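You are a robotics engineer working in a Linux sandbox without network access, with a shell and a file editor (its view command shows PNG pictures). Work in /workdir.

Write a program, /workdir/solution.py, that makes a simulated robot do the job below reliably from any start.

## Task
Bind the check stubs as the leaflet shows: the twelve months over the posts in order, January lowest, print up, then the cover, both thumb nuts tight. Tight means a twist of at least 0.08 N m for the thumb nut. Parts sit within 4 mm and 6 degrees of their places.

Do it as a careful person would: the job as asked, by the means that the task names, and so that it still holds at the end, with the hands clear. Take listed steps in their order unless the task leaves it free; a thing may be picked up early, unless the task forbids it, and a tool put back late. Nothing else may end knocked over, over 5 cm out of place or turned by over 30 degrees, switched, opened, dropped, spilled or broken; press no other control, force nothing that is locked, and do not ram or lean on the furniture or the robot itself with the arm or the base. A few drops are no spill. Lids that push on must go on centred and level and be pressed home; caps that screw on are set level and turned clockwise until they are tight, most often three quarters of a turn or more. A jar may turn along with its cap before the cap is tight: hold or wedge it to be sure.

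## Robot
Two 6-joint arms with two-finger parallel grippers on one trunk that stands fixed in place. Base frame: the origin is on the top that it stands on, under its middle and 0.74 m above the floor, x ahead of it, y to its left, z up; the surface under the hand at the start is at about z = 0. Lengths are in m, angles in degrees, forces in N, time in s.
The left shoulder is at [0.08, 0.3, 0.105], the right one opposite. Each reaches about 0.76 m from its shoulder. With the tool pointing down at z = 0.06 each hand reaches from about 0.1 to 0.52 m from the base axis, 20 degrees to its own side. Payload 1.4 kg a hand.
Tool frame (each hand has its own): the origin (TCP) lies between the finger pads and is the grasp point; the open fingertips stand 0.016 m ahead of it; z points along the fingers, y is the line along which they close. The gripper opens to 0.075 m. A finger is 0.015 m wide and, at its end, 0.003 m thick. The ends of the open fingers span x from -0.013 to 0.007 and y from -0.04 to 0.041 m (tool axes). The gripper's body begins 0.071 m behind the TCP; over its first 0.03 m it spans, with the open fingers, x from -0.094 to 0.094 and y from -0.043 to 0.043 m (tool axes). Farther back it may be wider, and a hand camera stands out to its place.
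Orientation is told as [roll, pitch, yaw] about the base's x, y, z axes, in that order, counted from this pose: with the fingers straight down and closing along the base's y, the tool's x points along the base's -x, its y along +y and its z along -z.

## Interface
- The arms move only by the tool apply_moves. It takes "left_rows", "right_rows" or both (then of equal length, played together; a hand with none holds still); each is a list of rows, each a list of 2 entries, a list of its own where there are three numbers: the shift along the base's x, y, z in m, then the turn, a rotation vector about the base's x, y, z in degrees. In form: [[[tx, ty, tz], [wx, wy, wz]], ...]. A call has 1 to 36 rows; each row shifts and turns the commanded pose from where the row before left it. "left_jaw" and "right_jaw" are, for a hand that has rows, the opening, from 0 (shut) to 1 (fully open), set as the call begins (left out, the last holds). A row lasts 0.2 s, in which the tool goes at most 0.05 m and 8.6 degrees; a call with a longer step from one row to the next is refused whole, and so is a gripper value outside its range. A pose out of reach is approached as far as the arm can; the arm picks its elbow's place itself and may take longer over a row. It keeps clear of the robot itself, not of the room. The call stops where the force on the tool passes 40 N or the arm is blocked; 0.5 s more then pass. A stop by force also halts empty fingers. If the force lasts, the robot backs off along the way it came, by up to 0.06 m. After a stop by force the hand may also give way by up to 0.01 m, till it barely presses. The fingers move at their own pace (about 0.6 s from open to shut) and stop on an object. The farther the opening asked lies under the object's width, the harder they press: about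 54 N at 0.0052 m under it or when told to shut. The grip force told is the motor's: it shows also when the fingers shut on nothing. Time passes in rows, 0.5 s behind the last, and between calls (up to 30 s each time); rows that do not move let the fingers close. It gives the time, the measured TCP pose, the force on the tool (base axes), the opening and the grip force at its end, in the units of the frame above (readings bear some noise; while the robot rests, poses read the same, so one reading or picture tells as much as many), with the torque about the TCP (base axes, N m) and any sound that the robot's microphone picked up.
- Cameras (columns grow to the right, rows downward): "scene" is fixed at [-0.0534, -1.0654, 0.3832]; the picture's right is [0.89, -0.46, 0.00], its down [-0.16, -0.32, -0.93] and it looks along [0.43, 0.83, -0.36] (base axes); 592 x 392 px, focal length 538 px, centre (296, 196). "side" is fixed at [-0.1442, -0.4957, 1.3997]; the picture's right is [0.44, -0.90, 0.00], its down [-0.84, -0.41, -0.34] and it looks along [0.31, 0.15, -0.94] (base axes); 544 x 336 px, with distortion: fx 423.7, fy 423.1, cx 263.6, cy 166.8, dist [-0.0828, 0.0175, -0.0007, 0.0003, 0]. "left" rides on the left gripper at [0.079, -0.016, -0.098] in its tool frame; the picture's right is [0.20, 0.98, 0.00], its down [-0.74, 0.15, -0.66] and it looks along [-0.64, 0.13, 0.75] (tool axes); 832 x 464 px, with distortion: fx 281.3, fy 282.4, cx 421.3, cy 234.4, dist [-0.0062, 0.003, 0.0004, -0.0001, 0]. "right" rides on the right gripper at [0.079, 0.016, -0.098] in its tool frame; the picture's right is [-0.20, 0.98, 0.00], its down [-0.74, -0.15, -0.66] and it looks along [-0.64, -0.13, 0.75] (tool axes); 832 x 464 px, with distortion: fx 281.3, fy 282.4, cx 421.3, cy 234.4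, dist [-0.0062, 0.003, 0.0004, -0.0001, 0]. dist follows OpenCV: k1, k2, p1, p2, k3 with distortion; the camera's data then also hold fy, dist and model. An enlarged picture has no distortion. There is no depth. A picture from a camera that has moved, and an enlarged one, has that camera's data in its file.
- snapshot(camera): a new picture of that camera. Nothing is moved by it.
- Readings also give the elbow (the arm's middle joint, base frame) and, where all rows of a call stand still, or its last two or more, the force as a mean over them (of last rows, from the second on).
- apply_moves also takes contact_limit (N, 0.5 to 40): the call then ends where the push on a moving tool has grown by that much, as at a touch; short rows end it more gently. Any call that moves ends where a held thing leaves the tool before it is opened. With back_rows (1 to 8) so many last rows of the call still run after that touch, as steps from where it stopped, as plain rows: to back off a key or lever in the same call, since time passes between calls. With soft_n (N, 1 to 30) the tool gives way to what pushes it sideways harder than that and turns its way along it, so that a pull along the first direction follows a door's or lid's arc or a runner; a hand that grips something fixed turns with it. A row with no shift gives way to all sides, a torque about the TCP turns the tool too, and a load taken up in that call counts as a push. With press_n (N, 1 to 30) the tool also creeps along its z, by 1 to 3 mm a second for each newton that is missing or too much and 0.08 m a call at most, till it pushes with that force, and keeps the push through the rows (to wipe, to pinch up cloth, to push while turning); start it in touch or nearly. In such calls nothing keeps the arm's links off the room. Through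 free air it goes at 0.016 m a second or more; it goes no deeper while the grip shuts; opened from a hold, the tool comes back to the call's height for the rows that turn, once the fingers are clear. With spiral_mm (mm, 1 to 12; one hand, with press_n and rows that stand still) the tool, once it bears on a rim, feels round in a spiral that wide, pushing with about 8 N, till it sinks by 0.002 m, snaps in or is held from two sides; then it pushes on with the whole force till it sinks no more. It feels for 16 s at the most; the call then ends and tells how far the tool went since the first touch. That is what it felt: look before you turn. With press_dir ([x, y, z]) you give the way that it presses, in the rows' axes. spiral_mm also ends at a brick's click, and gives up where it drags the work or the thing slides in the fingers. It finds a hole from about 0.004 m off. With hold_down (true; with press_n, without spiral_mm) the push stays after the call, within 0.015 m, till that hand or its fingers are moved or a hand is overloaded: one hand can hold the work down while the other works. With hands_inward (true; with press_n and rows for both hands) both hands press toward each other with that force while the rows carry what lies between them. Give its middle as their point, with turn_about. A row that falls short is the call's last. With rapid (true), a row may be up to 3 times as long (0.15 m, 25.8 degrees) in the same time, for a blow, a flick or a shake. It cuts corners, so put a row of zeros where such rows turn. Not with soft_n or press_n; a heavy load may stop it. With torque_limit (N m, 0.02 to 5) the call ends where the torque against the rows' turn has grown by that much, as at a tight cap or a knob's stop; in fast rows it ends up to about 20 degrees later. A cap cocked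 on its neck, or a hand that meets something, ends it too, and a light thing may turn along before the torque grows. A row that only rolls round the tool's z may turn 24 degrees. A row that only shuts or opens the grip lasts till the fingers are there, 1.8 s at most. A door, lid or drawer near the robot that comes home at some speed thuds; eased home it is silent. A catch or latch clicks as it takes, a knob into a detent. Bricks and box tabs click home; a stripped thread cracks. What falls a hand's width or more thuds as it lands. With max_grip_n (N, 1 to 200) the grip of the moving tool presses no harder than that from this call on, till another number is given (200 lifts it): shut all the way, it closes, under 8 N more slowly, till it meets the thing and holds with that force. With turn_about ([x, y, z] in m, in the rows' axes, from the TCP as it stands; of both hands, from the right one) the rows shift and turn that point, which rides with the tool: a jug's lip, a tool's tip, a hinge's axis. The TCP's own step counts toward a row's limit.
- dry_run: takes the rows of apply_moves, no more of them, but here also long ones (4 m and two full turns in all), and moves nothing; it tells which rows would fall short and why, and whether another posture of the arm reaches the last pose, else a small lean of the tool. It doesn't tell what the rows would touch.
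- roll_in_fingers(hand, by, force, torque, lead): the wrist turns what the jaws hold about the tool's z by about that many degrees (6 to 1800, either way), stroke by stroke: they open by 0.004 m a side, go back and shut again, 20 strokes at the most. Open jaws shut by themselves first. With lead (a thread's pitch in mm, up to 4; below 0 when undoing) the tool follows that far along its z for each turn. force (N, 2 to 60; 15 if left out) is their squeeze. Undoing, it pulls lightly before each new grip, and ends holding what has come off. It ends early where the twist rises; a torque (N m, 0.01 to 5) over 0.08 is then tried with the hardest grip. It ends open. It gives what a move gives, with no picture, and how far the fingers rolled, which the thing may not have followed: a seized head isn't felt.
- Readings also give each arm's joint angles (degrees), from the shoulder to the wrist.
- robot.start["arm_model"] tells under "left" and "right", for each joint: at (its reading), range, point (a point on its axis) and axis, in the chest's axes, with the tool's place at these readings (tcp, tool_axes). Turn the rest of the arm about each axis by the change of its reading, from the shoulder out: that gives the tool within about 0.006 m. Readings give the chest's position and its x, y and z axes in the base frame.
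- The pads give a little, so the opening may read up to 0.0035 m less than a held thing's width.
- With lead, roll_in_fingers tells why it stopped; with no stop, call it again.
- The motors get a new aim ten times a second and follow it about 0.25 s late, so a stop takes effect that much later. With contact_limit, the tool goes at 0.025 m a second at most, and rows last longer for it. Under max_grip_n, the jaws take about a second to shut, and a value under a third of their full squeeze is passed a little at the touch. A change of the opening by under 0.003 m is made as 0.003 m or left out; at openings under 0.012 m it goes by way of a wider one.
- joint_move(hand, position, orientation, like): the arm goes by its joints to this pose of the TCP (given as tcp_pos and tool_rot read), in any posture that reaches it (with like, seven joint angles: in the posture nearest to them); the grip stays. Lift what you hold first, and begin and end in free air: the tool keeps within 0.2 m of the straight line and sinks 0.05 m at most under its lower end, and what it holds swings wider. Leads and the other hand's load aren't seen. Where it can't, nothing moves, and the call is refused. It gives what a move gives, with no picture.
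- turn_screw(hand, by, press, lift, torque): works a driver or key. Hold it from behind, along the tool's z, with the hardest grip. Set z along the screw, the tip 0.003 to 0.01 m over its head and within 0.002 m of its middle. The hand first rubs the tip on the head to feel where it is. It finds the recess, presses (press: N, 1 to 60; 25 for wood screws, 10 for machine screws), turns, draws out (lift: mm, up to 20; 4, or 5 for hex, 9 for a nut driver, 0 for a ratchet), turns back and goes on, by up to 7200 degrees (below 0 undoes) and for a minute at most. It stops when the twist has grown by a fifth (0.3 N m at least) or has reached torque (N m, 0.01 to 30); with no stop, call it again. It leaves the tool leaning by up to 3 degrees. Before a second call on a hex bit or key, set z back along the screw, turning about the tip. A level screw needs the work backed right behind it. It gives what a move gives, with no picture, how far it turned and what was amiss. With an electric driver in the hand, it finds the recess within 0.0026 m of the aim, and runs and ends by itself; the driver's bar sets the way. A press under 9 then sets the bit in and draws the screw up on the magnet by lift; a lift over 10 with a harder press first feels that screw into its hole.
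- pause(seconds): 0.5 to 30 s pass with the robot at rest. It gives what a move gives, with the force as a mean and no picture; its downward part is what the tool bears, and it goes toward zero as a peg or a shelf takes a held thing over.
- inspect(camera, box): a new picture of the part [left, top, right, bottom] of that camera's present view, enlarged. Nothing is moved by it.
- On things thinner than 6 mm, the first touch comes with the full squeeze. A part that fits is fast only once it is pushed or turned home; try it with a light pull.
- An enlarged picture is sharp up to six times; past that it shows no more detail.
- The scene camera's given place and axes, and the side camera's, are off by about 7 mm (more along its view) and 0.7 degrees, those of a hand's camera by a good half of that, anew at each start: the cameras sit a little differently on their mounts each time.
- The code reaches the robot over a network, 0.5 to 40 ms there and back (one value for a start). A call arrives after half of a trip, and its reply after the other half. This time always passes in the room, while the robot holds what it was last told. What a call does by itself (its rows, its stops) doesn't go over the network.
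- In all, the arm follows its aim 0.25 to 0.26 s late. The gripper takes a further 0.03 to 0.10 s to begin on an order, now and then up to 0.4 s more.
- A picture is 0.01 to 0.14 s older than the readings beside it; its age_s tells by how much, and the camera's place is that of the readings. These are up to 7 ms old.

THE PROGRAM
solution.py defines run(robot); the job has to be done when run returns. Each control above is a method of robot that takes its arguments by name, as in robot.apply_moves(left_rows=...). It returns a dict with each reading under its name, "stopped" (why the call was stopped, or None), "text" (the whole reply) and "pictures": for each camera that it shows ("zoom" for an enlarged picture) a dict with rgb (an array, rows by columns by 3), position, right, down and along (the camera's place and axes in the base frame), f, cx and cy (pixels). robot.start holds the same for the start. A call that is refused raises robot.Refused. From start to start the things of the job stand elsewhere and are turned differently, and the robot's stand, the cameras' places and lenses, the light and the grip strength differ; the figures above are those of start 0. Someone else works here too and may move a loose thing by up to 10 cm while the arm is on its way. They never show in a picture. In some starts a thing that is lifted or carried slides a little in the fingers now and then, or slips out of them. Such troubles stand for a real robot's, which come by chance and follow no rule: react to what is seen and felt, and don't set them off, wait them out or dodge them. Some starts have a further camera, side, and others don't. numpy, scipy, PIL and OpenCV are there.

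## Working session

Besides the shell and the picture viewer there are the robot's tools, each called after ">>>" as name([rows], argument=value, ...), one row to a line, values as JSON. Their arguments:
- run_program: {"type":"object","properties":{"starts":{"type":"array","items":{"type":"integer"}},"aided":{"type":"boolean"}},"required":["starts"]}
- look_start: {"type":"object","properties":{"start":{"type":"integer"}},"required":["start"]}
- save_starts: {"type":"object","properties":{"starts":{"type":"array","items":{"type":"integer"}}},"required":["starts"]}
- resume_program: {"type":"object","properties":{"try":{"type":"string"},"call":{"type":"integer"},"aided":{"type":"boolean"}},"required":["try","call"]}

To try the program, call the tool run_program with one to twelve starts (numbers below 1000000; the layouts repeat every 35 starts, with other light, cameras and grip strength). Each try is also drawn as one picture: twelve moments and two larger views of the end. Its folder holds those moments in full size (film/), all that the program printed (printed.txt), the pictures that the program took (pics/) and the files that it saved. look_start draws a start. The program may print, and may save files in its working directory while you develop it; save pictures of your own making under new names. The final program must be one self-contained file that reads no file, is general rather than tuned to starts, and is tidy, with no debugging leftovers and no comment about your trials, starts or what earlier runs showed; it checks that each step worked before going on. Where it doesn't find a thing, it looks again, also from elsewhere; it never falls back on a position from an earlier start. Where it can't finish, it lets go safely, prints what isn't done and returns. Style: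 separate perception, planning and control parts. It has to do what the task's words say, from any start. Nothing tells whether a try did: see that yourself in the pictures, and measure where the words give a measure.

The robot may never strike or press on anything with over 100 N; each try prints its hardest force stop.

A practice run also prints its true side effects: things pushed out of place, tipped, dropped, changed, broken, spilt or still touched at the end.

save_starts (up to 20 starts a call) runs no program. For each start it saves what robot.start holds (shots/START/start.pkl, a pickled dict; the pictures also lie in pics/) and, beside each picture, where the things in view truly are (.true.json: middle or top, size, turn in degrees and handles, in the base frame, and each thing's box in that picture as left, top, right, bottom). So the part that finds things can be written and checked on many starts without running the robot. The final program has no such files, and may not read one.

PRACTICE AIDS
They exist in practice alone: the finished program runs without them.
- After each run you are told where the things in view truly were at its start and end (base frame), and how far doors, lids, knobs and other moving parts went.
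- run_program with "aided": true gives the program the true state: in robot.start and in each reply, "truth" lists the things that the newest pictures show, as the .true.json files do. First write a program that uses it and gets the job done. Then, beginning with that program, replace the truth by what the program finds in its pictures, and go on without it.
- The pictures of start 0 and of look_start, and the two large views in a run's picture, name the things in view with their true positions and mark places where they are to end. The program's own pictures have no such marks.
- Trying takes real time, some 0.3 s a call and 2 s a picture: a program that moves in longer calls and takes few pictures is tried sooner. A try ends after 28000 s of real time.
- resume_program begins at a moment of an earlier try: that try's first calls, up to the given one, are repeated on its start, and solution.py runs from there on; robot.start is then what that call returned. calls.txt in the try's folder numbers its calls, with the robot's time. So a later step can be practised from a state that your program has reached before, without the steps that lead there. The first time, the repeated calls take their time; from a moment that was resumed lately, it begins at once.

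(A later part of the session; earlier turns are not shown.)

View /workdir/dev/end044.png

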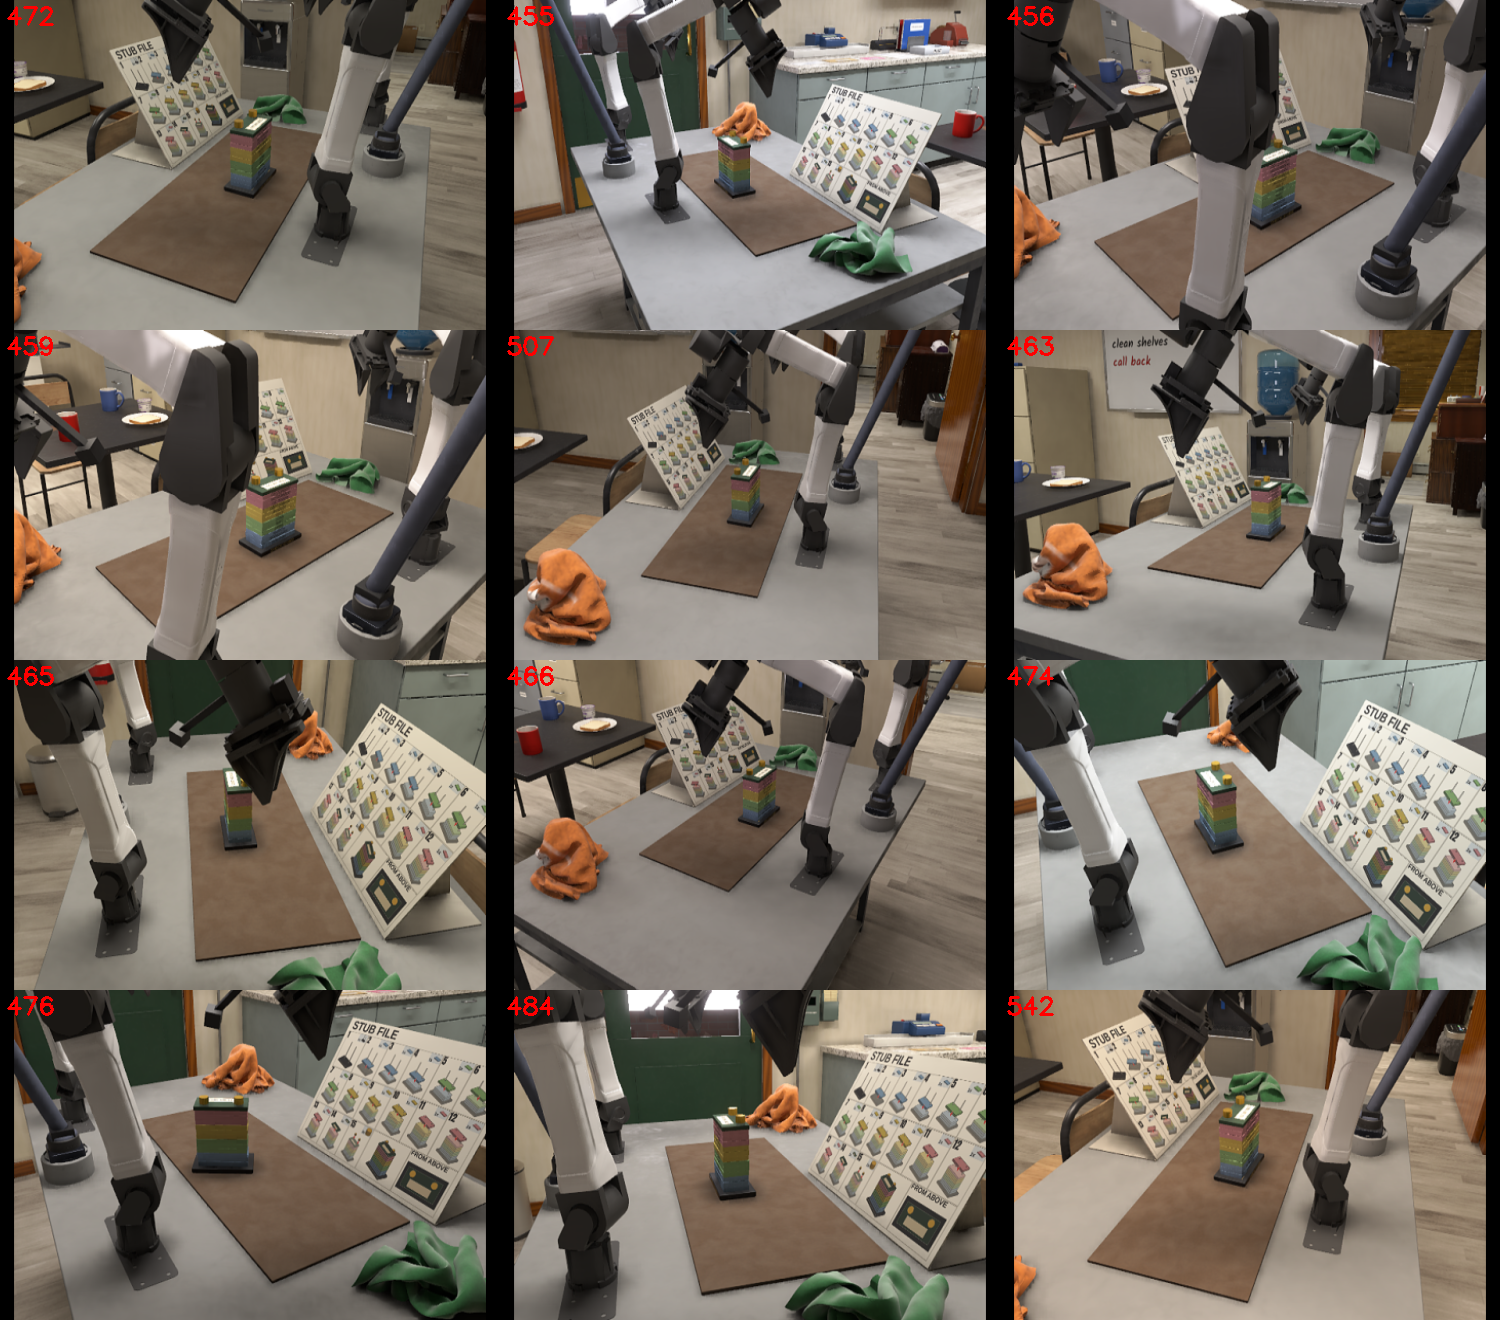

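View /workdir/runs/044_start463/film.png

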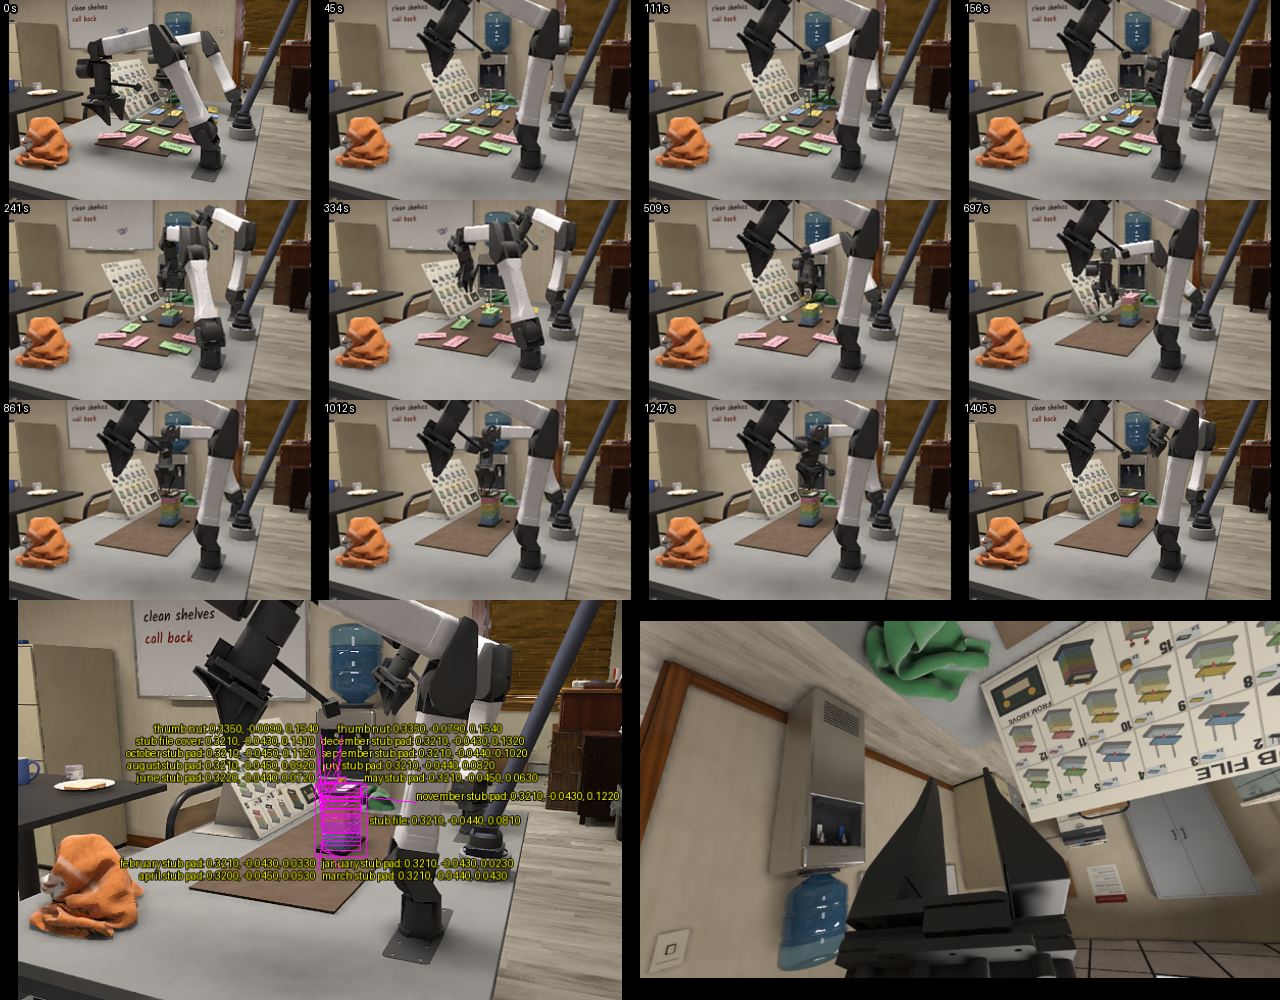

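```bash
cd /workdir && cmp solution.py runs/044_start542/solution.py && python3 -m py_compile solution.py && echo "unchanged, compiles"; grep -n -i -E "trace\(|truth|pickle|[^_a-z.]open\(|imread|imwrite|np\.load|debug|todo|trial|earlier run|start [0-9]|layout" solution.py; grep -n "print(" solution.py; awk 'length>120' solution.py | wc -l
```

```text
unchanged, compiles
2914:        print(f"Giving up: {setback}. Not done: {', '.join(job.undone()).lower()}.")
0
```

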